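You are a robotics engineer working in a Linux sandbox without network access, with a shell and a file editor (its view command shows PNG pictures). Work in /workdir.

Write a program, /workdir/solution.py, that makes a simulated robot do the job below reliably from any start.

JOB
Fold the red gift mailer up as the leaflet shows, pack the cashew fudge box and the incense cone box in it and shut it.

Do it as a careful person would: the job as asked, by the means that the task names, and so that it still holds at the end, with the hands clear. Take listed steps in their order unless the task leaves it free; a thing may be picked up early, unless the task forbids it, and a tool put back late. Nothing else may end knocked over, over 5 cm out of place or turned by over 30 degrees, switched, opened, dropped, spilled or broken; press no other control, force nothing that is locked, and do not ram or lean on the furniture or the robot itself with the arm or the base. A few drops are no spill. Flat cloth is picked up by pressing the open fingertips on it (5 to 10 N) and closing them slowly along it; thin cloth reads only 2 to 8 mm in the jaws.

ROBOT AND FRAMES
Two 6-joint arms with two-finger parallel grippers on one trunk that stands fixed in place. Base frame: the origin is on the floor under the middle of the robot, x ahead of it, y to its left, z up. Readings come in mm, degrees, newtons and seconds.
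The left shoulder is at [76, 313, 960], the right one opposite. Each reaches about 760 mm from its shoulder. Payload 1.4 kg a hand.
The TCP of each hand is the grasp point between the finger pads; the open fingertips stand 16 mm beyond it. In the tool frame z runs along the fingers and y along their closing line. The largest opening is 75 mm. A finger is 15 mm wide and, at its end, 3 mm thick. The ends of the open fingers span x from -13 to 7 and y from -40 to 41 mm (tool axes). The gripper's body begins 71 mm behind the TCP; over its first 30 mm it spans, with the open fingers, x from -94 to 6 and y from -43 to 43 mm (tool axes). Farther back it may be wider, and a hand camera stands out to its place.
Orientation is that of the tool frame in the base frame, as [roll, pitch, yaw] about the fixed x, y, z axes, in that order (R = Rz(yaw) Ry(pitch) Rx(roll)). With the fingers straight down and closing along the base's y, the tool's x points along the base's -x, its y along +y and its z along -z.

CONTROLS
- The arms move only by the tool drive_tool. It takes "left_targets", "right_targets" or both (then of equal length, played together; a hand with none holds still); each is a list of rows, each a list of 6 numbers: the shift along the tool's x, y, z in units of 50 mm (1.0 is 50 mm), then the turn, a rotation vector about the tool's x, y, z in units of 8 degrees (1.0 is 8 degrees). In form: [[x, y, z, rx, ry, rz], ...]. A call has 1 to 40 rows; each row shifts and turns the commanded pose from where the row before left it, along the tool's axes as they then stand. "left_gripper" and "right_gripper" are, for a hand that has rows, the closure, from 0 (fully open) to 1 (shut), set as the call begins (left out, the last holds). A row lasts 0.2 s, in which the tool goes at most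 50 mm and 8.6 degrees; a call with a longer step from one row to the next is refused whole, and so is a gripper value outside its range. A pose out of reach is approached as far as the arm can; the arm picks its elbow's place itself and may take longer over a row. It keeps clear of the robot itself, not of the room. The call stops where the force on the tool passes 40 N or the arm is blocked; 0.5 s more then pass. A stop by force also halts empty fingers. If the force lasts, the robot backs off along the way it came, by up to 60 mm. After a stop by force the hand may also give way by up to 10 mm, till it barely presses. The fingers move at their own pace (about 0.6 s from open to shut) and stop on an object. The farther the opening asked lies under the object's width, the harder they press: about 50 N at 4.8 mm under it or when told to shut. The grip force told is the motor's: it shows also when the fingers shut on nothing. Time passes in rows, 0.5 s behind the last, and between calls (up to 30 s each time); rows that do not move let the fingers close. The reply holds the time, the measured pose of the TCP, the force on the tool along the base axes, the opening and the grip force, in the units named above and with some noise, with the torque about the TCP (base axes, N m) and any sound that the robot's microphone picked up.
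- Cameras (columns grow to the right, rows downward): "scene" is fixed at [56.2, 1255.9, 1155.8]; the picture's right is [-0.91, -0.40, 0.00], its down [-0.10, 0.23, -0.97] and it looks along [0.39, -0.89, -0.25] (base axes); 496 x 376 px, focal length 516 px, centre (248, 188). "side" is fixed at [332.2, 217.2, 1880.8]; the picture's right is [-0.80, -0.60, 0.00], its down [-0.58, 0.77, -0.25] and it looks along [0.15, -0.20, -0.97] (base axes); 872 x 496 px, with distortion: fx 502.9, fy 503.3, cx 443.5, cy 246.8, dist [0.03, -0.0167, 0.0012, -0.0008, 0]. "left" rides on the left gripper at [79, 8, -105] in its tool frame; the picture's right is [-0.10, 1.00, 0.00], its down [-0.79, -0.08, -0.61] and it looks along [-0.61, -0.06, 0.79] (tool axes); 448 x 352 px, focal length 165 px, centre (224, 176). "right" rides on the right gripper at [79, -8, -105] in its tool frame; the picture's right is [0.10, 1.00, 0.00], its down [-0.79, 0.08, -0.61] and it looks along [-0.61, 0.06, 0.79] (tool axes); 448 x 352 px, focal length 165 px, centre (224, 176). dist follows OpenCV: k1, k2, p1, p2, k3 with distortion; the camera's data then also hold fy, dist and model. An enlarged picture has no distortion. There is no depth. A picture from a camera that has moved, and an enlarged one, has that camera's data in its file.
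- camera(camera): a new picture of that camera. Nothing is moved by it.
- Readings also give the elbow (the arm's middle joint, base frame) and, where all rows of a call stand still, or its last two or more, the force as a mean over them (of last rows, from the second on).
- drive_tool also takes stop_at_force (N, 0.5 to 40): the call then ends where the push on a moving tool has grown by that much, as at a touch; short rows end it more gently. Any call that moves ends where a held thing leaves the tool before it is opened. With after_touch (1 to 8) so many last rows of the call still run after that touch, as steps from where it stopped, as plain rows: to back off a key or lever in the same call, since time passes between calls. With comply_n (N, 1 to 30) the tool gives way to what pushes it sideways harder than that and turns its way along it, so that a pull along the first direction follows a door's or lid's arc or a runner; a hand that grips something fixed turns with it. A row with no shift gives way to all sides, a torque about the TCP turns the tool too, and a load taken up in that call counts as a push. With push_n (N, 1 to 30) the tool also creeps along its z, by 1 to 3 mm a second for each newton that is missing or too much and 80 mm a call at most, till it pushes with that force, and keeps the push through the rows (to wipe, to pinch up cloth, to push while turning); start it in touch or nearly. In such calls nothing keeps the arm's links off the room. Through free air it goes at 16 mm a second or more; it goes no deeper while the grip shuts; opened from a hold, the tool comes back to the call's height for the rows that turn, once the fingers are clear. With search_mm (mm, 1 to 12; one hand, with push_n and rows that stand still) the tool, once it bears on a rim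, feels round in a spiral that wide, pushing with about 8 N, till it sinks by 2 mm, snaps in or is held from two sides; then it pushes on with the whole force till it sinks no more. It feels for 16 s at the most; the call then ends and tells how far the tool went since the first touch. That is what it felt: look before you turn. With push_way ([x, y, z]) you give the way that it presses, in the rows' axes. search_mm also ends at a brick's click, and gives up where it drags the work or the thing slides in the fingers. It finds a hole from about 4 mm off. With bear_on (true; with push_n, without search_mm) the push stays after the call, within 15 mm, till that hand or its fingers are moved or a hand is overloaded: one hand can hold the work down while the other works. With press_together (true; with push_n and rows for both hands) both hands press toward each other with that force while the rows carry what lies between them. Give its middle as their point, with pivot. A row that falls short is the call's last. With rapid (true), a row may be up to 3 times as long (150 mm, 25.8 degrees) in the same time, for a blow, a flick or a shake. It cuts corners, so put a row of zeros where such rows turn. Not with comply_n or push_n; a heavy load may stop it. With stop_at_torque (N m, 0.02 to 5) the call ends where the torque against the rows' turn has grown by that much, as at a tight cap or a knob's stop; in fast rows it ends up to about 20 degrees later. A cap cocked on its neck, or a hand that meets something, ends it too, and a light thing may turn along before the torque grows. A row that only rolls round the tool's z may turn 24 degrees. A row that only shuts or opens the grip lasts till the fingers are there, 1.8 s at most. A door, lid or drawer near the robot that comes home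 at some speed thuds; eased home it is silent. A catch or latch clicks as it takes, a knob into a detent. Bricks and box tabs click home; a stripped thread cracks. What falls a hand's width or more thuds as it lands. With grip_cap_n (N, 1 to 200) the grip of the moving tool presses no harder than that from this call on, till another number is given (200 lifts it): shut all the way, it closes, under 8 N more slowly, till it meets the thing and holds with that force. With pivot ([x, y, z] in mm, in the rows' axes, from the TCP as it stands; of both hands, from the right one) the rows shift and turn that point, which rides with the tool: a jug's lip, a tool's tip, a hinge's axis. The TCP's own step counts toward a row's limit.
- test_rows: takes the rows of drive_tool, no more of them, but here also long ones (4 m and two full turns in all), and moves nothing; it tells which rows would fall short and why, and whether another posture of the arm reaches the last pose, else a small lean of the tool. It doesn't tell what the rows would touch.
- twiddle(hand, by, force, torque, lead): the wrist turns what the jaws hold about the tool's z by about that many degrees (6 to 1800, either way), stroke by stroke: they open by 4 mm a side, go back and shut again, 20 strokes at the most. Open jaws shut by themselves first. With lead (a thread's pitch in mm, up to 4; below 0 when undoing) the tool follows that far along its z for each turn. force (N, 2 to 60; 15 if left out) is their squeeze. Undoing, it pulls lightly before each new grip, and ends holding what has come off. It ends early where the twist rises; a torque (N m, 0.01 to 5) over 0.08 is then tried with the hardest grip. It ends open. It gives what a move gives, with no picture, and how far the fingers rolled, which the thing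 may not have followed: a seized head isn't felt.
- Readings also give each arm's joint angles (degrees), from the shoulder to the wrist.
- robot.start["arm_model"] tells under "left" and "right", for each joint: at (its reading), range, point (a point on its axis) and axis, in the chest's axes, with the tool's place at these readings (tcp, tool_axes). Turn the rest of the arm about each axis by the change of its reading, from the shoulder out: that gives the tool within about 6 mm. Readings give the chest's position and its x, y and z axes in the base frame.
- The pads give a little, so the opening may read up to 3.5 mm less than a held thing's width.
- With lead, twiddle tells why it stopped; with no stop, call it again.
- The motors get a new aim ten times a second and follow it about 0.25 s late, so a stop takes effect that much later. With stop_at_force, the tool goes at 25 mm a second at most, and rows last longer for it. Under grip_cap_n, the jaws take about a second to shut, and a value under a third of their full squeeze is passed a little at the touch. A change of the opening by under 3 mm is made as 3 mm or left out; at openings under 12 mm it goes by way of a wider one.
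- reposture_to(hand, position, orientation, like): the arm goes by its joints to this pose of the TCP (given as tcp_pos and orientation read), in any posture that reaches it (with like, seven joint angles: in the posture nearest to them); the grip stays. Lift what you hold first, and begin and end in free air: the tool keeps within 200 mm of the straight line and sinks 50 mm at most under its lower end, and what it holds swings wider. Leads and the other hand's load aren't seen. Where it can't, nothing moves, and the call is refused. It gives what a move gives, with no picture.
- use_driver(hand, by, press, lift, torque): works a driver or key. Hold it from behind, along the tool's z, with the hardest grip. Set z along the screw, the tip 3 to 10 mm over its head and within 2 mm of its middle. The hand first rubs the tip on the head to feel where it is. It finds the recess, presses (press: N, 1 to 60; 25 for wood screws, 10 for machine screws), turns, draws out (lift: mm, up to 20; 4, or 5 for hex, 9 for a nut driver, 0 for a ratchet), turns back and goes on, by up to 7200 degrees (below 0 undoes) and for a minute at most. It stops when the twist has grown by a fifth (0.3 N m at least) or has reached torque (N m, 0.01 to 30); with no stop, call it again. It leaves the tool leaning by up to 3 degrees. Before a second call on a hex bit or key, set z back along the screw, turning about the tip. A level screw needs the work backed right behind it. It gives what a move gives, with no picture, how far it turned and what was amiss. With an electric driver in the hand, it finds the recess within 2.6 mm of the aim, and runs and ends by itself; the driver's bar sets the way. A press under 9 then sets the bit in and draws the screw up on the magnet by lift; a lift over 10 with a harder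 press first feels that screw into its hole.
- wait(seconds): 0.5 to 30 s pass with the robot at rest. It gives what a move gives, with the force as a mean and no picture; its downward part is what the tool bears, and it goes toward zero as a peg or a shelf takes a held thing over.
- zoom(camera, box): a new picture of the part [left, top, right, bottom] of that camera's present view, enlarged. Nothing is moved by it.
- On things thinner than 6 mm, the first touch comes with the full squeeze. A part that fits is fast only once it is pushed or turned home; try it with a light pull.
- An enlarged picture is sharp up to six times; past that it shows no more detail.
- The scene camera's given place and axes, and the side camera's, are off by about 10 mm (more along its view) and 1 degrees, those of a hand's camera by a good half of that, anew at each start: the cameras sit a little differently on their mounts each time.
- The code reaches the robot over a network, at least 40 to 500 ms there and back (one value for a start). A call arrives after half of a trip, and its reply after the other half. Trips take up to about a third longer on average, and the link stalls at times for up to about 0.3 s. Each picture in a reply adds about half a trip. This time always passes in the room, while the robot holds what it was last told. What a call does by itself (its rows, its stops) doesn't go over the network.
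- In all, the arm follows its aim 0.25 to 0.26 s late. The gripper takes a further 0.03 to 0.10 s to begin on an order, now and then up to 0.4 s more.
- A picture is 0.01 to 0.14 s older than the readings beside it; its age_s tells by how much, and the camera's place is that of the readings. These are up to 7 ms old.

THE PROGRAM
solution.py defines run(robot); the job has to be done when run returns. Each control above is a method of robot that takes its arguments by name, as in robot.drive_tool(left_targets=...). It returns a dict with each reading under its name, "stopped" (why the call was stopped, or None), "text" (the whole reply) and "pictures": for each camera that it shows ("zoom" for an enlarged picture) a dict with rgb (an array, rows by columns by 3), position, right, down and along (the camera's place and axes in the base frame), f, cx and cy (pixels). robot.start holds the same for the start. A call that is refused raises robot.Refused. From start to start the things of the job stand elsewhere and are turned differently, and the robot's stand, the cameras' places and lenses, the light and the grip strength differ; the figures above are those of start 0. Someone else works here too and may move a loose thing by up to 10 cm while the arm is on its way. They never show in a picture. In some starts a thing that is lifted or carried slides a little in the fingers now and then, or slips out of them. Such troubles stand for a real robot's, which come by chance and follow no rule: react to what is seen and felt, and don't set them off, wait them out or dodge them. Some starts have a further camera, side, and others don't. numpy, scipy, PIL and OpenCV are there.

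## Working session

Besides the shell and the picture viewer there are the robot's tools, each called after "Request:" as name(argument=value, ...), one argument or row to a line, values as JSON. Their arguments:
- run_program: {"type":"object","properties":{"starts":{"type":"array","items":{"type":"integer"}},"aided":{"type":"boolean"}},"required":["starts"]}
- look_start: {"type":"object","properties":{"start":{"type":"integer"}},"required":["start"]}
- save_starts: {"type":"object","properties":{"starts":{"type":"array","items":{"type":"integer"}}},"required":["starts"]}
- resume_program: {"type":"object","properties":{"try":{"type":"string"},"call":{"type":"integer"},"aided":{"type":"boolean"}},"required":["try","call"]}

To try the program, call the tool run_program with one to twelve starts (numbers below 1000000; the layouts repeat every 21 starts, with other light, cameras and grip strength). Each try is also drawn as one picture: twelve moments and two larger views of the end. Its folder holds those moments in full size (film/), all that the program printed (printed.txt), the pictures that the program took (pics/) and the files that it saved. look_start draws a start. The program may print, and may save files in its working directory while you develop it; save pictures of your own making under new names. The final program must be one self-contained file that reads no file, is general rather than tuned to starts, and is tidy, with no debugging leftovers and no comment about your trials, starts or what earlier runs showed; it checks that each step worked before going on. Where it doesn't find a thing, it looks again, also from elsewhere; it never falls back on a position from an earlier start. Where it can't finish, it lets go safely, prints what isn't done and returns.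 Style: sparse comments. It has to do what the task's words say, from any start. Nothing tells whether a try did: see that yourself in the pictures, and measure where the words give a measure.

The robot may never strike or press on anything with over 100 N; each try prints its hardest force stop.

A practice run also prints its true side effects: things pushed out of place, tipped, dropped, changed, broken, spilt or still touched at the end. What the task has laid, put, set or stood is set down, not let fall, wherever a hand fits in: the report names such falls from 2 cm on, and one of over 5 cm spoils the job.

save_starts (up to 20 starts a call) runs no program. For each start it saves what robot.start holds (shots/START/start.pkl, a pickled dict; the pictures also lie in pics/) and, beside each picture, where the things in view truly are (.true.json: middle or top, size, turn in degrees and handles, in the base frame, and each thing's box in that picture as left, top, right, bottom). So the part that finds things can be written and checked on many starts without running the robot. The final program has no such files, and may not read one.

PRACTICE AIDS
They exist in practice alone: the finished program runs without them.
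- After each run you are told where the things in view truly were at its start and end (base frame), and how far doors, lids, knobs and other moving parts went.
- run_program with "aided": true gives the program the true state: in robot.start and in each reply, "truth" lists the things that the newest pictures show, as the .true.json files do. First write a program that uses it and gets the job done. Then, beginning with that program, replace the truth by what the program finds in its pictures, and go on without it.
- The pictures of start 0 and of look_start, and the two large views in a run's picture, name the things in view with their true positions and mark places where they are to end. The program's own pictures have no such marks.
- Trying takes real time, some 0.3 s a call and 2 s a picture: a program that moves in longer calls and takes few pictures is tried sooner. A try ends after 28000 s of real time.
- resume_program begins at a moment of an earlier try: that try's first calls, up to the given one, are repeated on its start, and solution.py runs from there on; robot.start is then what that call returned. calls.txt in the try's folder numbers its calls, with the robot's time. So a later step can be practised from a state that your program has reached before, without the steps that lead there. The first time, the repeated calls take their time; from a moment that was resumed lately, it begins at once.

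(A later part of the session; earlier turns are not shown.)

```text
truly, at the start (base frame, mm): red gift mailer middle [480.0, 270.0, 741.0], turned 43.0 degrees; cashew fudge box middle [402.0, -98.0, 753.0], turned -134.0 degrees; red gift mailer inside top [477.0, 273.0, 743.0], turned 43.0 degrees; incense cone box middle [471.0, -160.0, 752.0], turned -129.0 degrees; red gift mailer tuck flap middle [295.0, 470.0, 741.0], turned to -0.0 degrees (shut 90.0, open 0.0); red gift mailer lid middle [355.0, 406.0, 741.0], turned to 0.0 degrees (shut 90.0, open 0.0); red gift mailer right lid wing middle [439.0, 484.0, 741.0], turned to 0.0 degrees (shut 90.0, open 0.0); red gift mailer left lid wing middle [269.0, 328.0, 741.0], turned to 0.0 degrees (shut 90.0, open 0.0); red gift mailer back wall middle [417.0, 338.0, 741.0], turned to -0.0 degrees (shut 90.0, open 0.0); red gift mailer right back ear middle [511.0, 424.0, 741.0], turned to 0.0 degrees (shut 90.0, open 0.0); red gift mailer left back ear middle [324.0, 251.0, 741.0], turned to 0.0 degrees (shut 90.0, open 0.0); gold gift tray middle [435.0, -128.0, 746.0], turned -132.0 degrees; red gift mailer right outer wall middle [579.0, 361.0, 741.0], turned to 0.0 degrees (shut 90.0, open 0.0); teal t-shirt middle [711.0, -252.0, 772.0], its own corners (two of the hem, then the upper outer ends) [[715.0, -331.0, 741.0], [707.0, -259.0, 741.0], [809.0, -203.0, 741.0], [634.0, -307.0, 741.0]], the middle of its top edge [733.0, -168.0, 745.0], 20% lying open; red gift mailer right wall top middle [605.0, 385.0, 741.0], turned to 0.0 degrees (shut 90.0, open 0.0)
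truly, at the end (base frame, mm): red gift mailer middle [436.0, 189.0, 741.0], turned -11.0 degrees; cashew fudge box middle [458.0, 213.0, 752.0], turned -14.0 degrees; red gift mailer inside top [437.0, 193.0, 743.0], turned -11.0 degrees; incense cone box middle [437.0, 158.0, 751.0], turned -9.0 degrees; red gift mailer left wall top middle [338.0, 208.0, 805.0], turned to 89.7 degrees (shut 90.0, open 0.0); red gift mailer left back ear middle [345.0, 241.0, 771.0], turned to 89.6 degrees (shut 90.0, open 0.0); red gift mailer left lid wing middle [348.0, 207.0, 779.0], turned to 94.1 degrees (shut 90.0, open 0.0); red gift mailer left outer wall middle [335.0, 209.0, 773.0], turned to 89.6 degrees (shut 90.0, open 0.0); red gift mailer left inner wall middle [342.0, 208.0, 774.0], turned to 89.6 degrees (shut 90.0, open 0.0); red gift mailer left front ear middle [331.0, 175.0, 772.0], turned to 89.5 degrees (shut 90.0, open 0.0); red gift mailer lid middle [436.0, 189.0, 802.0], turned to 91.0 degrees (shut 90.0, open 0.0); red gift mailer back wall middle [448.0, 248.0, 773.0], turned to 91.2 degrees (shut 90.0, open 0.0); red gift mailer tuck flap middle [424.0, 131.0, 772.0], turned to 88.6 degrees (shut 90.0, open 0.0); red gift mailer front wall middle [424.0, 128.0, 773.0], turned to 89.2 degrees (shut 90.0, open 0.0); gold gift tray middle [435.0, -128.0, 746.0], turned -132.0 degrees; red gift mailer right wall top middle [534.0, 169.0, 805.0], turned to 89.3 degrees (shut 90.0, open 0.0)
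truly, parts that move: red gift mailer tuck flap turns from 90 (shut) to 0 (open) degrees: -0 at the start, -0.5 to 121.5 on the way, 88.6 at the end; red gift mailer lid turns from 90 (shut) to 0 (open) degrees: 0 at the start, -7.3 to 91 on the way, 91 at the end; red gift mailer right lid wing turns from 90 (shut) to 0 (open) degrees: 0 at the start, 0 to 172 on the way, 94 at the end; red gift mailer left lid wing turns from 90 (shut) to 0 (open) degrees: 0 at the start, -0.4 to 172 on the way, 94.1 at the end; red gift mailer back wall turns from 90 (shut) to 0 (open) degrees: -0 at the start, -0 to 161.5 on the way, 91.2 at the end; red gift mailer right back ear turns from 90 (shut) to 0 (open) degrees: 0 at the start, -71.8 to 160.5 on the way, 89.6 at the end; red gift mailer left back ear turns from 90 (shut) to 0 (open) degrees: 0 at the start, -71.8 to 156.4 on the way, 89.6 at the end; red gift mailer right outer wall turns from 90 (shut) to 0 (open) degrees: 0 at the start, 0 to 90.4 on the way, 89.6 at the end

start 423: the program ran to its end; ended at 1036 s after 608 calls; force stops 0; side effects: none; picture: runs/093_start423/film.png
truly, at the start (base frame, mm): red gift mailer middle [487.0, 167.0, 741.0], turned -61.0 degrees; cashew fudge box middle [421.0, -309.0, 753.0], turned -107.0 degrees; red gift mailer inside top [490.0, 169.0, 743.0], turned -61.0 degrees; incense cone box middle [510.0, -334.0, 752.0], turned -102.0 degrees; red gift mailer left inner wall middle [388.0, 346.0, 741.0], turned to 0.0 degrees (shut 90.0, open 0.0); red gift mailer left wall top middle [405.0, 316.0, 741.0], turned to 0.0 degrees (shut 90.0, open 0.0); red gift mailer right front ear middle [467.0, 11.0, 741.0], turned to -0.0 degrees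 (shut 90.0, open 0.0); red gift mailer left outer wall middle [422.0, 285.0, 741.0], turned to 0.0 degrees (shut 90.0, open 0.0); red gift mailer left front ear middle [345.0, 234.0, 741.0], turned to -0.0 degrees (shut 90.0, open 0.0); gold gift tray middle [464.0, -321.0, 746.0], turned -105.0 degrees; red gift mailer front wall middle [405.0, 122.0, 741.0], turned to 0.0 degrees (shut 90.0, open 0.0); red gift mailer left back ear middle [506.0, 322.0, 741.0], turned to 0.0 degrees (shut 90.0, open 0.0); red gift mailer right wall top middle [568.0, 18.0, 741.0], turned to 0.0 degrees (shut 90.0, open 0.0); red gift mailer right outer wall middle [551.0, 48.0, 741.0], turned to 0.0 degrees (shut 90.0, open 0.0); red gift mailer right inner wall middle [585.0, -12.0, 741.0], turned to 0.0 degrees (shut 90.0, open 0.0); red gift mailer left lid wing middle [594.0, 357.0, 741.0], turned to 0.0 degrees (shut 90.0, open 0.0)
truly, at the end (base frame, mm): red gift mailer middle [431.0, 199.0, 741.0], turned -11.0 degrees; cashew fudge box middle [443.0, 230.0, 752.0], turned -11.0 degrees; red gift mailer inside top [431.0, 203.0, 743.0], turned -11.0 degrees; incense cone box middle [433.0, 171.0, 751.0], turned 170.0 degrees; red gift mailer left wall top middle [332.0, 218.0, 805.0], turned to 90.0 degrees (shut 90.0, open 0.0); red gift mailer left back ear middle [339.0, 251.0, 771.0], turned to 89.6 degrees (shut 90.0, open 0.0); red gift mailer left lid wing middle [342.0, 217.0, 779.0], turned to 93.9 degrees (shut 90.0, open 0.0); red gift mailer left outer wall middle [329.0, 219.0, 773.0], turned to 89.6 degrees (shut 90.0, open 0.0); red gift mailer left inner wall middle [336.0, 218.0, 773.0], turned to 89.3 degrees (shut 90.0, open 0.0); red gift mailer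 left front ear middle [326.0, 185.0, 772.0], turned to 89.5 degrees (shut 90.0, open 0.0); red gift mailer lid middle [431.0, 199.0, 802.0], turned to 91.1 degrees (shut 90.0, open 0.0); red gift mailer back wall middle [442.0, 259.0, 773.0], turned to 91.1 degrees (shut 90.0, open 0.0); red gift mailer tuck flap middle [419.0, 141.0, 772.0], turned to 88.5 degrees (shut 90.0, open 0.0); red gift mailer front wall middle [419.0, 138.0, 773.0], turned to 89.2 degrees (shut 90.0, open 0.0); gold gift tray middle [464.0, -321.0, 746.0], turned -105.0 degrees; red gift mailer right wall top middle [529.0, 180.0, 805.0], turned to 89.6 degrees (shut 90.0, open 0.0)
truly, parts that move: red gift mailer left inner wall turns from 90 (shut) to 0 (open) degrees: 0 at the start, 0 to 107.4 on the way, 89.3 at the end; red gift mailer left wall top turns from 90 (shut) to 0 (open) degrees: 0 at the start, 0 to 99.6 on the way, 90 at the end; red gift mailer right front ear turns from 90 (shut) to 0 (open) degrees: -0 at the start, -41.4 to 164.4 on the way, 89.5 at the end; red gift mailer left outer wall turns from 90 (shut) to 0 (open) degrees: 0 at the start, 0 to 90.4 on the way, 89.6 at the end; red gift mailer left front ear turns from 90 (shut) to 0 (open) degrees: -0 at the start, -41.4 to 166.6 on the way, 89.5 at the end; red gift mailer front wall turns from 90 (shut) to 0 (open) degrees: 0 at the start, 0 to 152.9 on the way, 89.2 at the end; red gift mailer left back ear turns from 90 (shut) to 0 (open) degrees: 0 at the start, -65.2 to 161.8 on the way, 89.6 at the end; red gift mailer right wall top turns from 90 (shut) to 0 (open) degrees: 0 at the start, 0 to 91 on the way, 89.6 at the end

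start 426: the program ran to its end; ended at 1264 s after 640 calls; force stops 0; side effects: none; picture: runs/093_start426/film.png
truly, at the start (base frame, mm): red gift mailer middle [387.0, 230.0, 741.0], turned -92.0 degrees; cashew fudge box middle [463.0, -158.0, 753.0], turned 135.0 degrees; red gift mailer inside top [391.0, 230.0, 743.0], turned -92.0 degrees; incense cone box middle [400.0, -227.0, 752.0], turned 140.0 degrees; red gift mailer front wall middle [295.0, 233.0, 741.0], turned to 0.0 degrees (shut 90.0, open 0.0); red gift mailer right front ear middle [292.0, 106.0, 741.0], turned to -0.0 degrees (shut 90.0, open 0.0); red gift mailer right outer wall middle [383.0, 95.0, 741.0], turned to 0.0 degrees (shut 90.0, open 0.0); red gift mailer left front ear middle [300.0, 360.0, 741.0], turned to -0.0 degrees (shut 90.0, open 0.0); red gift mailer back wall middle [480.0, 227.0, 741.0], turned to -0.0 degrees (shut 90.0, open 0.0); red gift mailer left outer wall middle [391.0, 365.0, 741.0], turned to 0.0 degrees (shut 90.0, open 0.0); red gift mailer right wall top middle [382.0, 60.0, 741.0], turned to 0.0 degrees (shut 90.0, open 0.0); red gift mailer right back ear middle [475.0, 100.0, 741.0], turned to 0.0 degrees (shut 90.0, open 0.0); red gift mailer left wall top middle [393.0, 400.0, 741.0], turned to 0.0 degrees (shut 90.0, open 0.0); red gift mailer right inner wall middle [381.0, 26.0, 741.0], turned to 0.0 degrees (shut 90.0, open 0.0); red gift mailer left back ear middle [483.0, 355.0, 741.0], turned to 0.0 degrees (shut 90.0, open 0.0); red gift mailer left inner wall middle [394.0, 434.0, 741.0], turned to 0.0 degrees (shut 90.0, open 0.0)
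truly, at the end (base frame, mm): red gift mailer middle [438.0, 188.0, 741.0], turned -11.0 degrees; cashew fudge box middle [450.0, 217.0, 752.0], turned -10.0 degrees; red gift mailer inside top [439.0, 192.0, 743.0], turned -11.0 degrees; incense cone box middle [445.0, 158.0, 751.0], turned -10.0 degrees; red gift mailer left wall top middle [339.0, 208.0, 805.0], turned to 89.8 degrees (shut 90.0, open 0.0); red gift mailer left back ear middle [346.0, 241.0, 771.0], turned to 89.6 degrees (shut 90.0, open 0.0); red gift mailer left lid wing middle [350.0, 206.0, 779.0], turned to 95.7 degrees (shut 90.0, open 0.0); red gift mailer left outer wall middle [336.0, 208.0, 773.0], turned to 89.6 degrees (shut 90.0, open 0.0); red gift mailer left inner wall middle [343.0, 207.0, 774.0], turned to 89.6 degrees (shut 90.0, open 0.0); red gift mailer left front ear middle [333.0, 174.0, 772.0], turned to 89.5 degrees (shut 90.0, open 0.0); red gift mailer lid middle [438.0, 189.0, 802.0], turned to 91.2 degrees (shut 90.0, open 0.0); red gift mailer back wall middle [450.0, 248.0, 773.0], turned to 91.0 degrees (shut 90.0, open 0.0); red gift mailer tuck flap middle [426.0, 131.0, 772.0], turned to 88.4 degrees (shut 90.0, open 0.0); red gift mailer front wall middle [426.0, 128.0, 773.0], turned to 89.3 degrees (shut 90.0, open 0.0); gold gift tray middle [433.0, -191.0, 746.0], turned 137.0 degrees; red gift mailer right wall top middle [536.0, 169.0, 805.0], turned to 89.4 degrees (shut 90.0, open 0.0)
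truly, parts that move: red gift mailer front wall turns from 90 (shut) to 0 (open) degrees: 0 at the start, 0 to 153.1 on the way, 89.3 at the end; red gift mailer right front ear turns from 90 (shut) to 0 (open) degrees: -0 at the start, -42.3 to 162.7 on the way, 89.5 at the end; red gift mailer right outer wall turns from 90 (shut) to 0 (open) degrees: 0 at the start, 0 to 90.4 on the way, 89.6 at the end; red gift mailer left front ear turns from 90 (shut) to 0 (open) degrees: -0 at the start, -42.3 to 164.2 on the way, 89.5 at the end; red gift mailer back wall turns from 90 (shut) to 0 (open) degrees: -0 at the start, -0 to 157.7 on the way, 91 at the end; red gift mailer left outer wall turns from 90 (shut) to 0 (open) degrees: 0 at the start, 0 to 90.4 on the way, 89.6 at the end; red gift mailer right wall top turns from 90 (shut) to 0 (open) degrees: 0 at the start, 0 to 98.4 on the way, 89.4 at the end; red gift mailer right back ear turns from 90 (shut) to 0 (open) degrees: 0 at the start, -65.2 to 160.7 on the way, 89.5 at the end

start 436: the program ran to its end; ended at 1059 s after 614 calls; force stops 0; side effects: none; picture: runs/093_start436/film.png
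truly, at the start (base frame, mm): red gift mailer middle [459.0, 224.0, 741.0], turned -81.0 degrees; cashew fudge box middle [342.0, -142.0, 753.0], turned -123.0 degrees; red gift mailer inside top [463.0, 225.0, 743.0], turned -81.0 degrees; incense cone box middle [421.0, -190.0, 752.0], turned -118.0 degrees; gold gift tray middle [380.0, -165.0, 746.0], turned -121.0 degrees; red gift mailer right front ear middle [388.0, 84.0, 741.0], turned to -0.0 degrees (shut 90.0, open 0.0); red gift mailer front wall middle [368.0, 210.0, 741.0], turned to 0.0 degrees (shut 90.0, open 0.0); red gift mailer right inner wall middle [491.0, 23.0, 741.0], turned to 0.0 degrees (shut 90.0, open 0.0); red gift mailer right wall top middle [486.0, 56.0, 741.0], turned to 0.0 degrees (shut 90.0, open 0.0); red gift mailer left front ear middle [349.0, 336.0, 741.0], turned to -0.0 degrees (shut 90.0, open 0.0); red gift mailer right outer wall middle [480.0, 91.0, 741.0], turned to 0.0 degrees (shut 90.0, open 0.0); red gift mailer left outer wall middle [439.0, 358.0, 741.0], turned to 0.0 degrees (shut 90.0, open 0.0); red gift mailer left wall top middle [433.0, 392.0, 741.0], turned to 0.0 degrees (shut 90.0, open 0.0); red gift mailer left inner wall middle [428.0, 426.0, 741.0], turned to 0.0 degrees (shut 90.0, open 0.0); red gift mailer back wall middle [552.0, 239.0, 741.0], turned to -0.0 degrees (shut 90.0, open 0.0); red gift mailer right back ear middle [570.0, 113.0, 741.0], turned to 0.0 degrees (shut 90.0, open 0.0)
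truly, at the end (base frame, mm): red gift mailer middle [434.0, 195.0, 741.0], turned -10.0 degrees; cashew fudge box middle [449.0, 225.0, 752.0], turned -9.0 degrees; red gift mailer inside top [435.0, 199.0, 743.0], turned -10.0 degrees; incense cone box middle [446.0, 166.0, 751.0], turned -9.0 degrees; red gift mailer left wall top middle [336.0, 212.0, 805.0], turned to 89.4 degrees (shut 90.0, open 0.0); red gift mailer left back ear middle [342.0, 245.0, 771.0], turned to 89.6 degrees (shut 90.0, open 0.0); red gift mailer left lid wing middle [346.0, 211.0, 779.0], turned to 95.1 degrees (shut 90.0, open 0.0); red gift mailer left outer wall middle [332.0, 213.0, 773.0], turned to 89.6 degrees (shut 90.0, open 0.0); red gift mailer left inner wall middle [339.0, 212.0, 774.0], turned to 89.9 degrees (shut 90.0, open 0.0); red gift mailer left front ear middle [330.0, 179.0, 772.0], turned to 89.5 degrees (shut 90.0, open 0.0); red gift mailer lid middle [434.0, 195.0, 802.0], turned to 91.0 degrees (shut 90.0, open 0.0); red gift mailer back wall middle [445.0, 255.0, 773.0], turned to 91.2 degrees (shut 90.0, open 0.0); gold gift tray middle [380.0, -165.0, 746.0], turned -121.0 degrees; red gift mailer tuck flap middle [424.0, 137.0, 772.0], turned to 88.6 degrees (shut 90.0, open 0.0); red gift mailer front wall middle [423.0, 134.0, 773.0], turned to 89.2 degrees (shut 90.0, open 0.0); red gift mailer right wall top middle [533.0, 177.0, 805.0], turned to 90.0 degrees (shut 90.0, open 0.0)
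truly, parts that move: red gift mailer right front ear turns from 90 (shut) to 0 (open) degrees: -0 at the start, -36.6 to 163.3 on the way, 89.5 at the end; red gift mailer front wall turns from 90 (shut) to 0 (open) degrees: 0 at the start, 0 to 151.2 on the way, 89.2 at the end; red gift mailer right inner wall turns from 90 (shut) to 0 (open) degrees: 0 at the start, 0 to 110.1 on the way, 89.3 at the end; red gift mailer right wall top turns from 90 (shut) to 0 (open) degrees: 0 at the start, 0 to 98.6 on the way, 90 at the end; red gift mailer left front ear turns from 90 (shut) to 0 (open) degrees: -0 at the start, -36.6 to 168.8 on the way, 89.5 at the end; red gift mailer right outer wall turns from 90 (shut) to 0 (open) degrees: 0 at the start, 0 to 90.4 on the way, 89.6 at the end; red gift mailer left outer wall turns from 90 (shut) to 0 (open) degrees: 0 at the start, 0 to 90.4 on the way, 89.6 at the end; red gift mailer left wall top turns from 90 (shut) to 0 (open) degrees: 0 at the start, 0 to 99.4 on the way, 89.4 at the end

start 438: the program ran to its end; ended at 1144 s after 679 calls; force stops 0; side effects: none; picture: runs/093_start438/film.png
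truly, at the start (base frame, mm): red gift mailer middle [437.0, 127.0, 741.0], turned -124.0 degrees; cashew fudge box middle [348.0, -270.0, 753.0], turned -88.0 degrees; red gift mailer inside top [441.0, 124.0, 743.0], turned -124.0 degrees; incense cone box middle [440.0, -263.0, 752.0], turned -83.0 degrees; gold gift tray middle [392.0, -267.0, 746.0], turned -86.0 degrees; red gift mailer right inner wall middle [324.0, -43.0, 741.0], turned to 0.0 degrees (shut 90.0, open 0.0); red gift mailer right wall top middle [343.0, -15.0, 741.0], turned to 0.0 degrees (shut 90.0, open 0.0); red gift mailer right back ear middle [443.0, -30.0, 741.0], turned to 0.0 degrees (shut 90.0, open 0.0); red gift mailer right outer wall middle [363.0, 14.0, 741.0], turned to 0.0 degrees (shut 90.0, open 0.0); red gift mailer right lid wing middle [528.0, -72.0, 741.0], turned to 0.0 degrees (shut 90.0, open 0.0); red gift mailer right front ear middle [290.0, 71.0, 741.0], turned to -0.0 degrees (shut 90.0, open 0.0); red gift mailer left front ear middle [431.0, 283.0, 741.0], turned to -0.0 degrees (shut 90.0, open 0.0); red gift mailer back wall middle [515.0, 75.0, 741.0], turned to -0.0 degrees (shut 90.0, open 0.0); red gift mailer lid middle [591.0, 24.0, 741.0], turned to 0.0 degrees (shut 90.0, open 0.0); red gift mailer front wall middle [360.0, 178.0, 741.0], turned to 0.0 degrees (shut 90.0, open 0.0); teal t-shirt middle [661.0, -352.0, 772.0], its own corners (two of the hem, then the upper outer ends) [[665.0, -431.0, 741.0], [657.0, -359.0, 741.0], [759.0, -303.0, 741.0], [584.0, -407.0, 741.0]], the middle of its top edge [683.0, -268.0, 745.0], 20% lying open
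truly, at the end (base frame, mm): red gift mailer middle [437.0, 200.0, 741.0], turned -11.0 degrees; cashew fudge box middle [451.0, 230.0, 752.0], turned 170.0 degrees; red gift mailer inside top [438.0, 204.0, 743.0], turned -11.0 degrees; incense cone box middle [443.0, 171.0, 751.0], turned 170.0 degrees; red gift mailer left wall top middle [339.0, 220.0, 805.0], turned to 89.3 degrees (shut 90.0, open 0.0); red gift mailer left back ear middle [346.0, 253.0, 771.0], turned to 89.6 degrees (shut 90.0, open 0.0); red gift mailer left lid wing middle [349.0, 218.0, 779.0], turned to 94.1 degrees (shut 90.0, open 0.0); red gift mailer left outer wall middle [336.0, 221.0, 773.0], turned to 89.6 degrees (shut 90.0, open 0.0); red gift mailer left inner wall middle [343.0, 219.0, 774.0], turned to 90.1 degrees (shut 90.0, open 0.0); red gift mailer left front ear middle [332.0, 186.0, 772.0], turned to 89.5 degrees (shut 90.0, open 0.0); red gift mailer lid middle [438.0, 200.0, 802.0], turned to 91.0 degrees (shut 90.0, open 0.0); gold gift tray middle [393.0, -267.0, 746.0], turned -86.0 degrees; red gift mailer back wall middle [449.0, 260.0, 773.0], turned to 91.2 degrees (shut 90.0, open 0.0); red gift mailer tuck flap middle [426.0, 142.0, 772.0], turned to 88.6 degrees (shut 90.0, open 0.0); red gift mailer front wall middle [425.0, 139.0, 773.0], turned to 89.2 degrees (shut 90.0, open 0.0); red gift mailer right wall top middle [536.0, 180.0, 805.0], turned to 89.8 degrees (shut 90.0, open 0.0)
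truly, parts that move: red gift mailer right inner wall turns from 90 (shut) to 0 (open) degrees: 0 at the start, 0 to 112.3 on the way, 89.5 at the end; red gift mailer right wall top turns from 90 (shut) to 0 (open) degrees: 0 at the start, -0.1 to 98 on the way, 89.8 at the end; red gift mailer right back ear turns from 90 (shut) to 0 (open) degrees: 0 at the start, -63.8 to 160.8 on the way, 89.5 at the end; red gift mailer right outer wall turns from 90 (shut) to 0 (open) degrees: 0 at the start, 0 to 90.4 on the way, 89.6 at the end; red gift mailer right lid wing turns from 90 (shut) to 0 (open) degrees: 0 at the start, 0 to 172 on the way, 91.6 at the end; red gift mailer right front ear turns from 90 (shut) to 0 (open) degrees: -0 at the start, -35.5 to 156.5 on the way, 89.5 at the end; red gift mailer left front ear turns from 90 (shut) to 0 (open) degrees: -0 at the start, -35.5 to 172 on the way, 89.5 at the end; red gift mailer back wall turns from 90 (shut) to 0 (open) degrees: -0 at the start, -0 to 155.9 on the way, 91.2 at the end

start 440: the program ran to its end; ended at 1094 s after 633 calls; force stops 0; side effects: none; picture: runs/093_start440/film.png
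truly, at the start (base frame, mm): red gift mailer middle [474.0, 186.0, 741.0], turned -21.0 degrees; cashew fudge box middle [513.0, -137.0, 753.0], turned 165.0 degrees; red gift mailer inside top [476.0, 190.0, 743.0], turned -21.0 degrees; incense cone box middle [491.0, -228.0, 752.0], turned 170.0 degrees; red gift mailer left lid wing middle [434.0, 401.0, 741.0], turned to 0.0 degrees (shut 90.0, open 0.0); red gift mailer left back ear middle [389.0, 318.0, 741.0], turned to 0.0 degrees (shut 90.0, open 0.0); red gift mailer left inner wall middle [284.0, 261.0, 741.0], turned to 0.0 degrees (shut 90.0, open 0.0); red gift mailer left wall top middle [316.0, 248.0, 741.0], turned to 0.0 degrees (shut 90.0, open 0.0); red gift mailer left outer wall middle [349.0, 236.0, 741.0], turned to 0.0 degrees (shut 90.0, open 0.0); gold gift tray middle [502.0, -181.0, 746.0], turned 167.0 degrees; red gift mailer lid middle [542.0, 358.0, 741.0], turned to 0.0 degrees (shut 90.0, open 0.0); red gift mailer tuck flap middle [574.0, 440.0, 741.0], turned to -0.0 degrees (shut 90.0, open 0.0); red gift mailer back wall middle [508.0, 273.0, 741.0], turned to -0.0 degrees (shut 90.0, open 0.0); red gift mailer left front ear middle [322.0, 148.0, 741.0], turned to -0.0 degrees (shut 90.0, open 0.0)
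truly, at the end (base frame, mm): red gift mailer middle [419.0, 197.0, 741.0], turned -11.0 degrees; cashew fudge box middle [439.0, 224.0, 752.0], turned -12.0 degrees; red gift mailer inside top [420.0, 201.0, 743.0], turned -11.0 degrees; incense cone box middle [429.0, 166.0, 751.0], turned -9.0 degrees; red gift mailer left wall top middle [321.0, 215.0, 805.0], turned to 89.8 degrees (shut 90.0, open 0.0); red gift mailer left back ear middle [327.0, 248.0, 771.0], turned to 89.6 degrees (shut 90.0, open 0.0); red gift mailer left lid wing middle [330.0, 214.0, 779.0], turned to 93.7 degrees (shut 90.0, open 0.0); red gift mailer left outer wall middle [318.0, 216.0, 773.0], turned to 89.6 degrees (shut 90.0, open 0.0); red gift mailer left inner wall middle [325.0, 215.0, 774.0], turned to 89.6 degrees (shut 90.0, open 0.0); red gift mailer left front ear middle [315.0, 182.0, 772.0], turned to 89.5 degrees (shut 90.0, open 0.0); red gift mailer lid middle [419.0, 197.0, 802.0], turned to 91.0 degrees (shut 90.0, open 0.0); red gift mailer back wall middle [431.0, 257.0, 773.0], turned to 91.2 degrees (shut 90.0, open 0.0); red gift mailer tuck flap middle [409.0, 139.0, 772.0], turned to 88.6 degrees (shut 90.0, open 0.0); red gift mailer front wall middle [408.0, 136.0, 773.0], turned to 89.2 degrees (shut 90.0, open 0.0); red gift mailer right wall top middle [518.0, 179.0, 805.0], turned to 89.0 degrees (shut 90.0, open 0.0); red gift mailer right lid wing middle [508.0, 181.0, 779.0], turned to 94.7 degrees (shut 90.0, open 0.0)
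truly, parts that move: red gift mailer left lid wing turns from 90 (shut) to 0 (open) degrees: 0 at the start, -0.5 to 172 on the way, 93.7 at the end; red gift mailer left back ear turns from 90 (shut) to 0 (open) degrees: 0 at the start, -71.6 to 154.4 on the way, 89.6 at the end; red gift mailer left inner wall turns from 90 (shut) to 0 (open) degrees: 0 at the start, 0 to 107.7 on the way, 89.6 at the end; red gift mailer left wall top turns from 90 (shut) to 0 (open) degrees: 0 at the start, 0 to 99.3 on the way, 89.8 at the end; red gift mailer left outer wall turns from 90 (shut) to 0 (open) degrees: 0 at the start, 0 to 90.4 on the way, 89.6 at the end; red gift mailer lid turns from 90 (shut) to 0 (open) degrees: 0 at the start, -8 to 91 on the way, 91 at the end; red gift mailer tuck flap turns from 90 (shut) to 0 (open) degrees: -0 at the start, -0.8 to 125.1 on the way, 88.6 at the end; red gift mailer back wall turns from 90 (shut) to 0 (open) degrees: -0 at the start, -0 to 161.6 on the way, 91.2 at the end
```

```bash
cd /workdir; for d in runs/093_*; do echo "$d $(grep -c click $d/log.txt)"; grep -E "FAILED|BACKOFF|!!" $d/log.txt | grep -v -E "click|left the tool" | cut -c1-200 | head -12; done
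```

```text
runs/093_start325 2
634   BACKOFF
runs/093_start420 2
259   BACKOFF
644   BACKOFF
runs/093_start421 2
  !! 441 ["right hand out of reach, approached as far as the arm can: row 1 (row 1: the arm can't take that pose from this posture; short by 0.0 mm and 4.0 degrees)"]
532   BACKOFF
630   BACKOFF
runs/093_start422 2
  !! 412 ["right hand out of reach, approached as far as the arm can: row 1 (row 1: the arm can't take that pose from this posture; short by 0.0 mm and 3.0 degrees)"]
601   BACKOFF
runs/093_start423 2
608   BACKOFF
runs/093_start425 2
634   BACKOFF
runs/093_start426 2
640   BACKOFF
runs/093_start433 2
  !! 431 ['stopped in row 2 (right hand): the force on the tool passed its limit at 40 N (the readings are from after the stop); the commanded pose is now the measured one']
433   FAILED pack the cashew fudge box: the box is not in the jaws
433   BACKOFF
631   BACKOFF
runs/093_start435 2
644   BACKOFF
runs/093_start436 2
614   BACKOFF
runs/093_start438 2
574   BACKOFF
679   BACKOFF
runs/093_start440 2
633   BACKOFF
```

```bash
cd /workdir; cat dev/tr.sh; grep -n -E "^(42[4-9]|43[0-9]|44[0-9]|45[0-9]) " runs/093_start433/log.txt | cut -c1-160; sh dev/tr.sh 093_start433 424 436; sed -n 428,434p runs/093_start433/calls.txt | cut -c1-260; echo; grep -E "^(25[0-9]|26[0-9]) |^==" runs/093_start420/log.txt | sed -n 8,22p| cut -c1-160;  grep -E "^(53[0-9]) " runs/093_start421/log.txt | cut -c1-160; grep -E "^(57[0-9]) " runs/093_start438/log.txt | cut -c1-160
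```

```text
#!/bin/bash
# tr.sh RUN from to
awk -v a=$2 -v b=$3 '($1>=a&&$1<=b){p=1;print;next} /^ /{if(p)print;next} {p=0}' /workdir/runs/$1/trace.txt | tr -s ' ' | sed 's/\. / /g; s/\.\]/]/g; s/\[ /[/g; s/ \]/]/g; s/-0\([] ]\)/0\1/g' | cut -c1-170
84:426  look 396,197,-92 d2 q71 VIS topL:81/89 topR:81/91 innerR:99/88
86:433   FAILED pack the cashew fudge box: the box is not in the jaws
87:433   BACKOFF
88:442  look 399,194,-92 d4 q82 VIS topL:81/89 innerL:99/90 topR:81/91
89:445  box c err 1,5,-1 in 7,25,1 z12 t0
91:447  box i err -0,2,-2
92:453  look 396,195,-92 d3 q78 VIS topL:81/89 topR:81/91 innerR:99/88
427 14 pack r [4 21 28] [9 16 20] [0 0 0] [0 0 1] 50.8 10.4
428 14 pack r [4 21 28] [6 20 25] [0 0 0] [0 0 1] 50.8 10.8
429 14 pack r [4 21 28] [3 22 28] [0 0 0] [0 0 0] 50.8 10.9
430 14 pack r [4 23 20] [6 20 17] [0 0 -3] [-1 1 -3] 50.8 10.3
434 14 back_off r [5 22 20] [5 22 20] [0 0 0] [0 0 0] 57.6 0.1
435 14 back_off r [19 12 44] [17 12 44] [0 0 0] [0 0 0] 57.6 0.1
436 14 back_off r [33 2 89] [32 2 87] [0 0 0] [1 -1 1] 57.6 0.0
428 851.2 s drive_tool
429 852.2 s drive_tool
430 853.7 s drive_tool
431 854.6 s drive_tool
432 855.5 s reposture_to
433 856.4 s reposture_to
434 857.4 s drive_tool

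== 7 fold the front right ear in call 241 687s clock 479.7
259  look 382,245,-94 d3 q76 F=89 B=81 earFR=86 VIS earFR:-5/86
259   BACKOFF
== 8 fold the back left ear in call 272 812s clock 531.8
== 9 fold the front left ear in call 297 894s clock 567.9
== 10 fold the right wall up call 313 960s clock 592.3
== 11 lock the right wall call 338 1057s clock 638.4
== 12 fold the left wall up call 374 1220s clock 700.8
== 13 lock the left wall call 399 1308s clock 745.0
== 14 pack the cashew fudge box call 427 1432s clock 791.8
== 15 pack the incense cone box call 456 1510s clock 854.6
== 16 fold the left wing call 496 1608s clock 929.3
== 17 fold the right wing call 540 1772s clock 986.1
== 18 fold the tuck flap call 590 1948s clock 1055.2
== 19 shut the lid call 614 2042s clock 1095.6
532  look 413,205,-93 d8 q68 wingR=34 VIS topL:81/90 innerL:99/89 wingR:42/34 topR:81/90
532   BACKOFF
574  look 412,198,-94 d10 q88 wingR=34 VIS topL:81/89 innerL:99/90 topR:81/90
574   BACKOFF
```

```bash
cd /workdir; cat src/c_shape.py src/d_sight.py
```

```text
# ------------------------------------------------------------------ shapes

CARD = 3.0
SIDES = {"L": -1, "R": 1}
WALLS = {"F": -1, "B": 1}
LOCKED = {"outer": 90, "top": 81, "inner": 99, "earF": 90, "earB": 90}


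def cut_blank():
    """Panels as (parent, hinge point, hinge axis, outline); x runs along the box and y toward the lid."""
    def mirrored(half):
        return half + [(-x, y) for x, y in half[::-1]]

    ear = [(100.5, 65.3), (154, 65.3), (157.8, 69), (157.8, 106.3), (133, 120.3), (100.5, 122.3)]
    wing = [(92.8, 127.6), (100.2, 128.3), (109.5, 131.9), (118.5, 138.7), (128.5, 149.3), (138.6, 164.1),
            (146.3, 177.8), (146.3, 218.3), (92.8, 237.3)]
    cuts = {
        "base": (None, (0, 0), (1, 0), mirrored([(103.2, -61.5), (103.2, 61.5)])),
        "F": ("base", (0, -61.5), (-1, 0),
              mirrored([(3, -114.5), (8, -118), (10.5, -124.5), (100.5, -124.5), (100.5, -61.5)])),
        "B": ("base", (0, 61.5), (1, 0), mirrored([(100.5, 61.5), (100.5, 124.6)])),
        "lid": ("B", (0, 124.6), (1, 0), mirrored([(92.8, 124.6), (92.8, 244.1)])),
        "tuck": ("lid", (0, 244.1), (1, 0),
                 mirrored([(87.8, 244.1), (87.8, 279), (86.2, 287.4), (81.4, 294.4), (74.4, 299.2), (66, 300.8)]))}
    for n, s in SIDES.items():
        for name, parent, hinge, outline in (
                ("earF", "F", 99.9, vec(ear) * (1, -1)), ("earB", "B", 99.9, ear), ("wing", "lid", 92, wing),
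                ("outer", "base", 103.2, [(103.2, -62), (166.3, -63), (166.3, 63), (103.2, 62)]),
                ("top", "outer" + n, 166.3, [(166.3, -59), (173.2, -58.7), (173.2, 58.7), (166.3, 59)]),
                ("inner", "top" + n, 173.2, [(173.2, -58.7), (234.8, -56), (234.8, 56), (173.2, 58.7)])):
            cuts[name + n] = (parent, (s * hinge, 0), (0, -s), vec(outline) * (s, 1))
    panels = {}
    for name, (parent, hinge, axis, outline) in cuts.items():
        outline = vec(outline)
        outline = outline[::int(np.sign(cv2.contourArea(np.float32(outline), True)))]
        panels[name] = (parent, vec(*hinge, 0), vec(*axis, 0), np.c_[outline, np.zeros(len(outline))])
    return panels


PANELS = cut_blank()
CREASES = list(PANELS)[1:]


def panel_poses(folds, place=np.eye(4)):
    poses = {None: place @ shift(0, 0, CARD / 2)}
    for name, (parent, hinge, axis, _) in PANELS.items():
        R = about(int(axis[1] != 0), axis.sum() * folds.get(name, 0))
        poses[name] = poses[parent] @ pose(R, hinge - R @ hinge)
    return poses


def block(xs, ys, zs):
    return vec([(x, y, z) for x in xs for y in ys for z in zs])


def rod(a, b, radius):
    R = facing(b - a, (.3, .5, .8))
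    ring = radius * about(2, np.arange(0, 360, 45))[:, :, 0] @ R.T
    return np.r_[a + ring, b + ring]


def hand_parts(opening):
    """Corners of the convex parts of a hand, in the tool's frame."""
    cuts = [(16, -7, 3), (-6, -25, 5.5), (-27, -50, 13), (-46, -96, 22), (-65, -96, 23)]
    parts = [np.concatenate([block((x, 7), (s * opening / 2, s * (opening / 2 + y)), [z]) for z, x, y in pair])
             for s in (-1, 1) for pair in zip(cuts, cuts[1:])]
    return parts + [block((-95, 7), (-43, 43), (-60, -82)), block((-93, -70), (-15, 15), (-82, -104)),
                    block((-15, 70), (-12, 12), (-124, -110)), block((68, 102), (-20, 20), (-133, -96))]


def arm_parts(arm, q, opening):
    T = arm.tool(q)
    ideal, P, X = arm.chain(q)
    wrist = carry(T, WRIST)
    swivel = T[:3, :3] @ ideal[:3, :3].T @ X[4] * arm.side
    return [carry(T, part) for part in hand_parts(opening)] + [
        rod(carry(T, (-44, 0, -82)), carry(T, (-44, 0, -195)), 31), rod(wrist + 30 * swivel, wrist + 98 * swivel, 35),
        rod(wrist + 45 * swivel, P[3], 28), rod(P[3] - 36 * X[3], P[3] + 36 * X[3], 35),
        rod(P[3], P[2] + 60 * np.cross(unit(P[3] - P[2]), X[2]), 32), rod(P[2], P[1], 42)]


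# ------------------------------------------------------------------- sight

class Mailer:
    def __init__(self, place, folds=None):
        self.place = place
        self.folds = dict.fromkeys(CREASES, 0.0) | (folds or {})

    def bent(self, **folds):
        return Mailer(self.place, self.folds | folds)

    def poses(self):
        return panel_poses(self.folds, self.place)

    def dots(self, names=PANELS):
        poses = self.poses()
        return np.concatenate([carry(poses[name], PANEL_DOTS[name]) for name in names])


def rim_points():
    """Points along the panels' edges: panel number, place, direction and whether the brown flutes show there."""
    rows = []
    for i, (name, (_, hinge, axis, outline)) in enumerate(PANELS.items()):
        for a, b in zip(outline, np.roll(outline, -1, 0)):
            n = max(1, int(norm(b - a) / 5))
            for p in a + np.outer(np.arange(n) + 0.5, b - a) / n:
                cut = name[:3] in ("ear", "win", "tuc") and norm(np.cross(p - hinge, axis)) > 1.5 or p[1] < -124
                if abs(p[0]) < 234 or not 18 < abs(p[1]) < 46:
                    rows.append((i, p, unit(b - a), cut))
    return [np.array(column) for column in zip(*rows)]


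def panel_map():
    numbers = np.full((641, 641), 255, np.uint8)
    for i, panel in enumerate(PANELS.values()):
        cv2.fillPoly(numbers, [np.int32(8 * (panel[3][:, :2] + 320))], i, shift=3)
    return numbers


RIM_PANEL, RIM, RIM_WAY, RIM_CUT = rim_points()
PANEL_MAP = panel_map()


def on_panels(poses, panel, points, w=1):
    T = np.array([poses[name] for name in PANELS])[panel]
    return (T[:, :3, :3] @ points[..., None])[..., 0] + w * T[:, :3, 3]


def redness(rgb):
    r, g, b = np.moveaxis(rgb, -1, 0)
    return (r - 1.6 * g + 0.6 * np.minimum(b, g)) / (r + g + b + 30)


def sample(image, xy, outside=0):
    xy = np.float32(np.clip(xy, -9, 9999))
    return cv2.remap(image, xy.reshape(-1, xy.shape[-2], 2), None, cv2.INTER_LINEAR,
                     borderValue=outside).reshape(xy.shape[:-1] + image.shape[2:])


class View:
    def __init__(self, picture):
        self.rgb = np.float32(picture["rgb"])
        self.f = picture["f"]
        self.centre = vec(picture["cx"], picture["cy"]) - 0.5
        self.T = pose(facing(picture["along"], picture["right"]), picture["position"])
        self.hidden = np.zeros(self.rgb.shape[:2], np.uint8)
        self.doubt = 4.0

    def project(self, P, T=None):
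        d = carry(inv(self.T if T is None else T), P)
        return d[..., :2] / np.maximum(d[..., 2:], 1e-3) * self.f + self.centre

    def rays(self, xy):
        xy = (vec(xy) - self.centre) / self.f
        return np.concatenate([xy, np.ones_like(xy[..., :1])], -1) @ self.T[:3, :3].T

    def paint(self, image, corners, convex=False):
        """Fill a polygon or a convex body, cut off just ahead of the camera."""
        d = carry(inv(self.T), corners)
        ahead = d[:, 2] > 8
        if not ahead.all():
            pairs = np.argwhere(np.outer(ahead, ~ahead)) if convex else [(i - 1, i) for i in range(len(d))]
            kept = []
            for i, j in pairs:
                if ahead[i]:
                    kept.append(d[i])
                if ahead[i] != ahead[j]:
                    kept.append(d[i] + (d[j] - d[i]) * (8 - d[i, 2]) / (d[j, 2] - d[i, 2]))
            d = vec(kept)
        if len(d):
            xy = np.int32(8 * (d[:, :2] / d[:, 2:] * self.f + self.centre))
            cv2.fillPoly(image, [cv2.convexHull(xy) if convex else xy], 255, shift=3)

    def hide(self, parts, margin):
        self.hidden[:] = 0
        for part in parts:
            self.paint(self.hidden, part, convex=True)
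        self.hidden = cv2.dilate(self.hidden, np.ones((2 * margin + 1,) * 2, np.uint8))

    def sees(self, xy):
        return sample(self.hidden, xy, 255) == 0

    def depth(self, poses, xy):
        """How far ahead the mailer lies at each pixel."""
        T = inv(np.array([poses[name] for name in PANELS]))
        eye, ray = T[:, :3] @ self.T[:, 3], np.tensordot(self.rays(xy), T[:, :3, :3], (-1, -1))
        depth = -eye[:, 2] / (ray[..., 2] + 1e-12)
        u, v = (np.clip(eye[:, i] + depth * ray[..., i] + 320.5, 0, 640).astype(int) for i in (0, 1))
        return np.where((PANEL_MAP[v, u] == np.arange(len(T))) & (depth > 0), depth, np.inf).min(-1)

    def rim(self, poses):
        """Visible edges: panel number, point, pixel, outward direction and whether no card lies behind."""
        faces = [RIM + (0, 0, z) for z in (CARD / 2, -CARD / 2)]
        P = [on_panels(poses, RIM_PANEL, p) for p in faces]
        x = [self.project(p) for p in P]
        along = unit(self.project(P[0] + on_panels(poses, RIM_PANEL, RIM_WAY, 0)) - x[0])
        n = along[:, ::-1] * (1, -1)
        out = self.project(P[0] + on_panels(poses, RIM_PANEL, np.cross(RIM_WAY, EZ), 0)) - x[0]
        n *= np.sign((out * n).sum(1))[:, None]
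        thick = ((x[0] - x[1]) * n).sum(1)
        upper, outer = ((thick > 0) != RIM_CUT)[:, None], np.where(thick[:, None] > 0, *x)
        k = np.flatnonzero(self.sees(outer))
        behind = (self.depth(poses, outer[k, None] + vec(1.5, 4, 6)[:, None] * n[k, None])
                  - carry(inv(self.T), P[0][k])[:, 2:]).min(1)
        k, behind = k[behind > 12], behind[behind > 12]
        solid = np.isfinite(self.depth(poses, outer[k] - (np.abs(thick[k, None]) + 2.5) * n[k]))
        k = k[solid]
        return RIM_PANEL[k], np.where(upper, *faces)[k], np.where(upper, *x)[k], n[k], np.isinf(behind[solid])

    def match_edges(self, poses, reach):
        """Pair the mailer's edges with the nearest steps in the red; gives also how well each one fits."""
        panel, local, x, n, free = self.rim(poses)
        if not len(panel):
            return panel, local, x, n, np.zeros(0)
        s = np.arange(-reach - 3, reach + 3.01, 0.5)
        line = x[:, None] + s[:, None] * n[:, None]
        rgb, seen = sample(self.rgb, line), self.sees(line)
        red, level = redness(rgb), rgb @ np.float32((1, -1.6, 0.6))
        step = np.abs(level[:, :-2] - level[:, 2:])
        inside, outside = level[:, 2:-10], level[:, 10:-2]
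        plain = ~free[:, None] & (np.abs(inside - outside) > 0.1 * (inside + outside) + 3)
        score = step[:, 5:-5] * ((red[:, 2:-10] > 0.17) & ((red[:, 10:-2] < 0.12) | plain) & seen[:, :-12] & seen[:, 12:])
        k = (np.sqrt(score) * (1 - 0.5 * (s[6:-6] / reach) ** 2)).argmax(1)
        rows = np.arange(len(k))
        weight = step[rows[:, None], k[:, None] + np.arange(2, 9)] ** 2 + 1e-9
        off = s[k + 6] + 0.5 * weight @ np.arange(-3, 4) / weight.sum(1)
        ok = score[rows, k] > 3
        fit = (ok / (1 + (off / (0.7 * reach)) ** 4))[seen[:, 2 * reach:-2 * reach].all(1)]
        return panel[ok], local[ok], (x + off[:, None] * n)[ok], n[ok], fit


def robust_step(miss, x, spread, scale):
    """One Gauss-Newton step with outliers weighed down and x held to zero within spread."""
    e = miss(x)
    J = np.stack([(miss(x + d) - e) / 0.01 for d in 0.01 * np.eye(len(x))], -1)
    step = np.zeros(len(x))
    for wide in (8, 4, 2, 1, 1, 1):
        w = 1 / ((wide * scale) ** 2 + (e + J @ step) ** 2)
        H = J.T @ (J * w[:, None]) + np.diag(spread ** -2.0)
        step = -np.linalg.solve(H, J.T @ (w * e) + x / spread ** 2)
    return x + step, H, e + J @ step


def locate_camera(view, mailer, reaches=(24, 18, 12, 8, 5, 3, 3)):
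    """Correct a view's pose by the mailer; tells how well that pins it, or None."""
    poses, guess, x = mailer.poses(), view.T, np.zeros(6)
    for reach in reaches:
        panel, local, found, n, sought = view.match_edges(poses, reach)
        if len(panel) < 40:
            break
        P = on_panels(poses, panel, local)
        x, H, e = robust_step(lambda d: ((view.project(P, guess @ nudge(d)) - found) * n).sum(1),
                              x, vec(20, 20, 20, 5, 5, 5), reach / 8)
        view.T = guess @ nudge(x)
    else:
        if (np.abs(e) < 1).sum() > max(60, 0.6 * len(sought)):
            return H
    view.T = guess


def table_grid(z, cell):
    x, y = np.meshgrid(np.arange(0, 1000, cell), np.arange(-700, 900, cell))
    return np.stack([x, y, z + 0 * x], -1)


APEX = vec([(6.5, -38.2, 16), (6.5, 38.2, 16)])


def find_fingertips(views, mount):
    """Pixels of the open fingers' ends, which stay dark whatever passes behind them."""
    bright = np.quantile([view.rgb @ (1, 0, -0.8) for view in views], 0.6, axis=0).astype(np.float32)
    view, tips = views[0], []
    for apex in APEX:
        x = view.project(apex, mount)
        ahead = unit(x - view.project(apex + (0, apex[1] / 12, -20), mount))
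        a, b = np.meshgrid(np.arange(-28, 28, 0.25), np.arange(-34, 20, 0.25))
        xy = x + a[..., None] * ahead[::-1] * (1, -1) + b[..., None] * ahead
        patch = sample(bright, xy)
        dark = np.uint8(patch < (np.quantile(patch, 0.04) + np.quantile(patch, 0.55)) / 2)
        labels = cv2.connectedComponents(dark)[1]
        finger = labels == 1 + np.bincount(labels[0], minlength=2)[1:].argmax()
        if not finger.any() or finger[-1].any():
            return None
        end = b[finger].max()
        tips.append(xy[finger & (b > end - 2)].mean(0) + 0.75 * ahead)
    return vec(tips)


def agreement(views, mailer, reach=3):
    """Edges found less those missed, and the share found."""
    poses = mailer.poses()
    fit = np.concatenate([view.match_edges(poses, reach)[-1] for view in views])
    return (fit - 0.45).sum(), fit.sum() / max(len(fit), 60)


def gold_line(view, mailer):
    """How clearly the frame printed on the lid shows where it should."""
    corners = vec([[(-84 - d, 170, -1.5), (-84 - d, 236.5 + d, -1.5), (84 + d, 236.5 + d, -1.5), (84 + d, 170, -1.5)]
                   for d in (-5.5, -1.7, 0, 1.7, 5.5)])
    xy = view.project(carry(mailer.poses()["lid"], np.linspace(corners[:, :-1], corners[:, 1:], 25, axis=1)))
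    red = redness(sample(view.rgb, xy))
    return (np.clip(red[::4].min(0) - red[1:4].min(0), 0, 0.15) * view.sees(xy).all(0) * (1, 2, 1)).mean() / 0.2


def snap_to_edges(views, guess, doubts, reaches):
    """The nearby mailer that best fits the edges, with the views shifted within their doubt."""
    names = list(doubts)
    spread = np.r_[30, 30, 15, list(doubts.values()), np.repeat([view.doubt for view in views], 3)] / 3

    def state(x):
        folds = guess.folds | {name: guess.folds[name] + d for name, d in zip(names, x[3:])}
        shifted = [copy.copy(view) for view in views]
        for view, slip in zip(shifted, x[3 + len(names):].reshape(-1, 3)):
            view.T = shift(slip) @ view.T
        return shifted, Mailer(guess.place @ flat_pose(*x[:3]), folds)

    def miss(x):
        shifted, mailer = state(x)
        poses = mailer.poses()
        return np.concatenate([((view.project(on_panels(poses, panel, local)) - found) * n).sum(1)
                               for view, (panel, local, found, n, _) in zip(shifted, matches)])

    x = np.zeros(len(spread))
    for reach in reaches:
        shifted, mailer = state(x)
        matches = [view.match_edges(mailer.poses(), reach) for view in shifted]
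        x = robust_step(miss, x, spread, reach / 5)[0]
    return state(x)


def rough_place(views, mailer, spread, count):
    """The place within spread (x, y, turn) at which most of the mailer looks red."""
    rng, z = np.random.default_rng(0), mailer.place[2, 3]
    dots = rng.permutation(Mailer(np.eye(4), mailer.folds).dots())
    reds = [np.float32(np.where(redness(view.rgb) > 0.15, 1, -2) * (view.hidden == 0)) for view in views]
    x = vec(*mailer.place[:2, 3], yaw_of(mailer.place)) + rng.uniform(-1, 1, (count, 3)) * spread
    for used, step in ((50, 20), (120, 12), (240, 7), (240, 4), (240, 2), (240, 0)):
        P = dots[:used] @ about(2, -x[:, 2]) + (x * (1, 1, 0) + z * EZ)[:, None]
        best = x[np.argsort(-sum(sample(red, view.project(P)).sum(1) for view, red in zip(views, reds)))[:10 + 4 * step]]
        x = np.r_[best, (best + step * rng.normal(size=(20, *best.shape)) * (1, 1, 0.6)).reshape(-1, 3)]
    return flat_pose(*x[0], z)


def fit_mailer(views, guess, unsure):
    """The mailer's place and folds that best explain the views, and the share of its edges found."""
    fixed = {name + side: angle for side in SIDES for name, angle in LOCKED.items()
             if guess.folds["outer" + side] > 80 and "outer" + side not in unsure}
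    if len(fixed) == 2 * len(LOCKED):
        fixed |= dict.fromkeys(WALLS, 90)
    guess = guess.bent(**fixed)
    doubts = {name: 10 if name == "B" and not fixed else 4 for name in CREASES
              if abs(guess.folds[name]) > 3 and name not in fixed}
    doubts = {"lid": 1} | doubts | dict.fromkeys(unsure, 15)

    def settle(start):
        shifted, mailer = snap_to_edges(views, start, doubts, (20, 14, 9, 6, 4))
        for name in unsure:
            angles = np.r_[min(mailer.folds[name], 110), np.linspace(-70 * name.startswith("ear"), 110, 31)]
            options = [mailer.bent(**{name: a}) for a in (np.linspace(0, 91, 50) if name == "lid" else angles)]
            mailer = max(options, key=lambda option: (
                agreement(shifted, option, 5)[0] - min(abs(option.folds[name] - guess.folds[name]) / 4, 6)
                + sum(120 * gold_line(view, option) for view in shifted if name == "lid")))
        shifted, mailer = snap_to_edges(views, mailer, doubts | {"lid": 0.1 if "lid" in unsure else doubts["lid"]}, (9, 5, 3))
        return *agreement(shifted, mailer), mailer

    fits = [settle(guess)]
    if fits[0][1] < 0.7:
        fits.append(settle(Mailer(rough_place(views, guess, (130, 130, 45), 2000), guess.folds)))
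    _, share, mailer = max(fits, key=lambda fit: fit[0])
    return mailer, share
```

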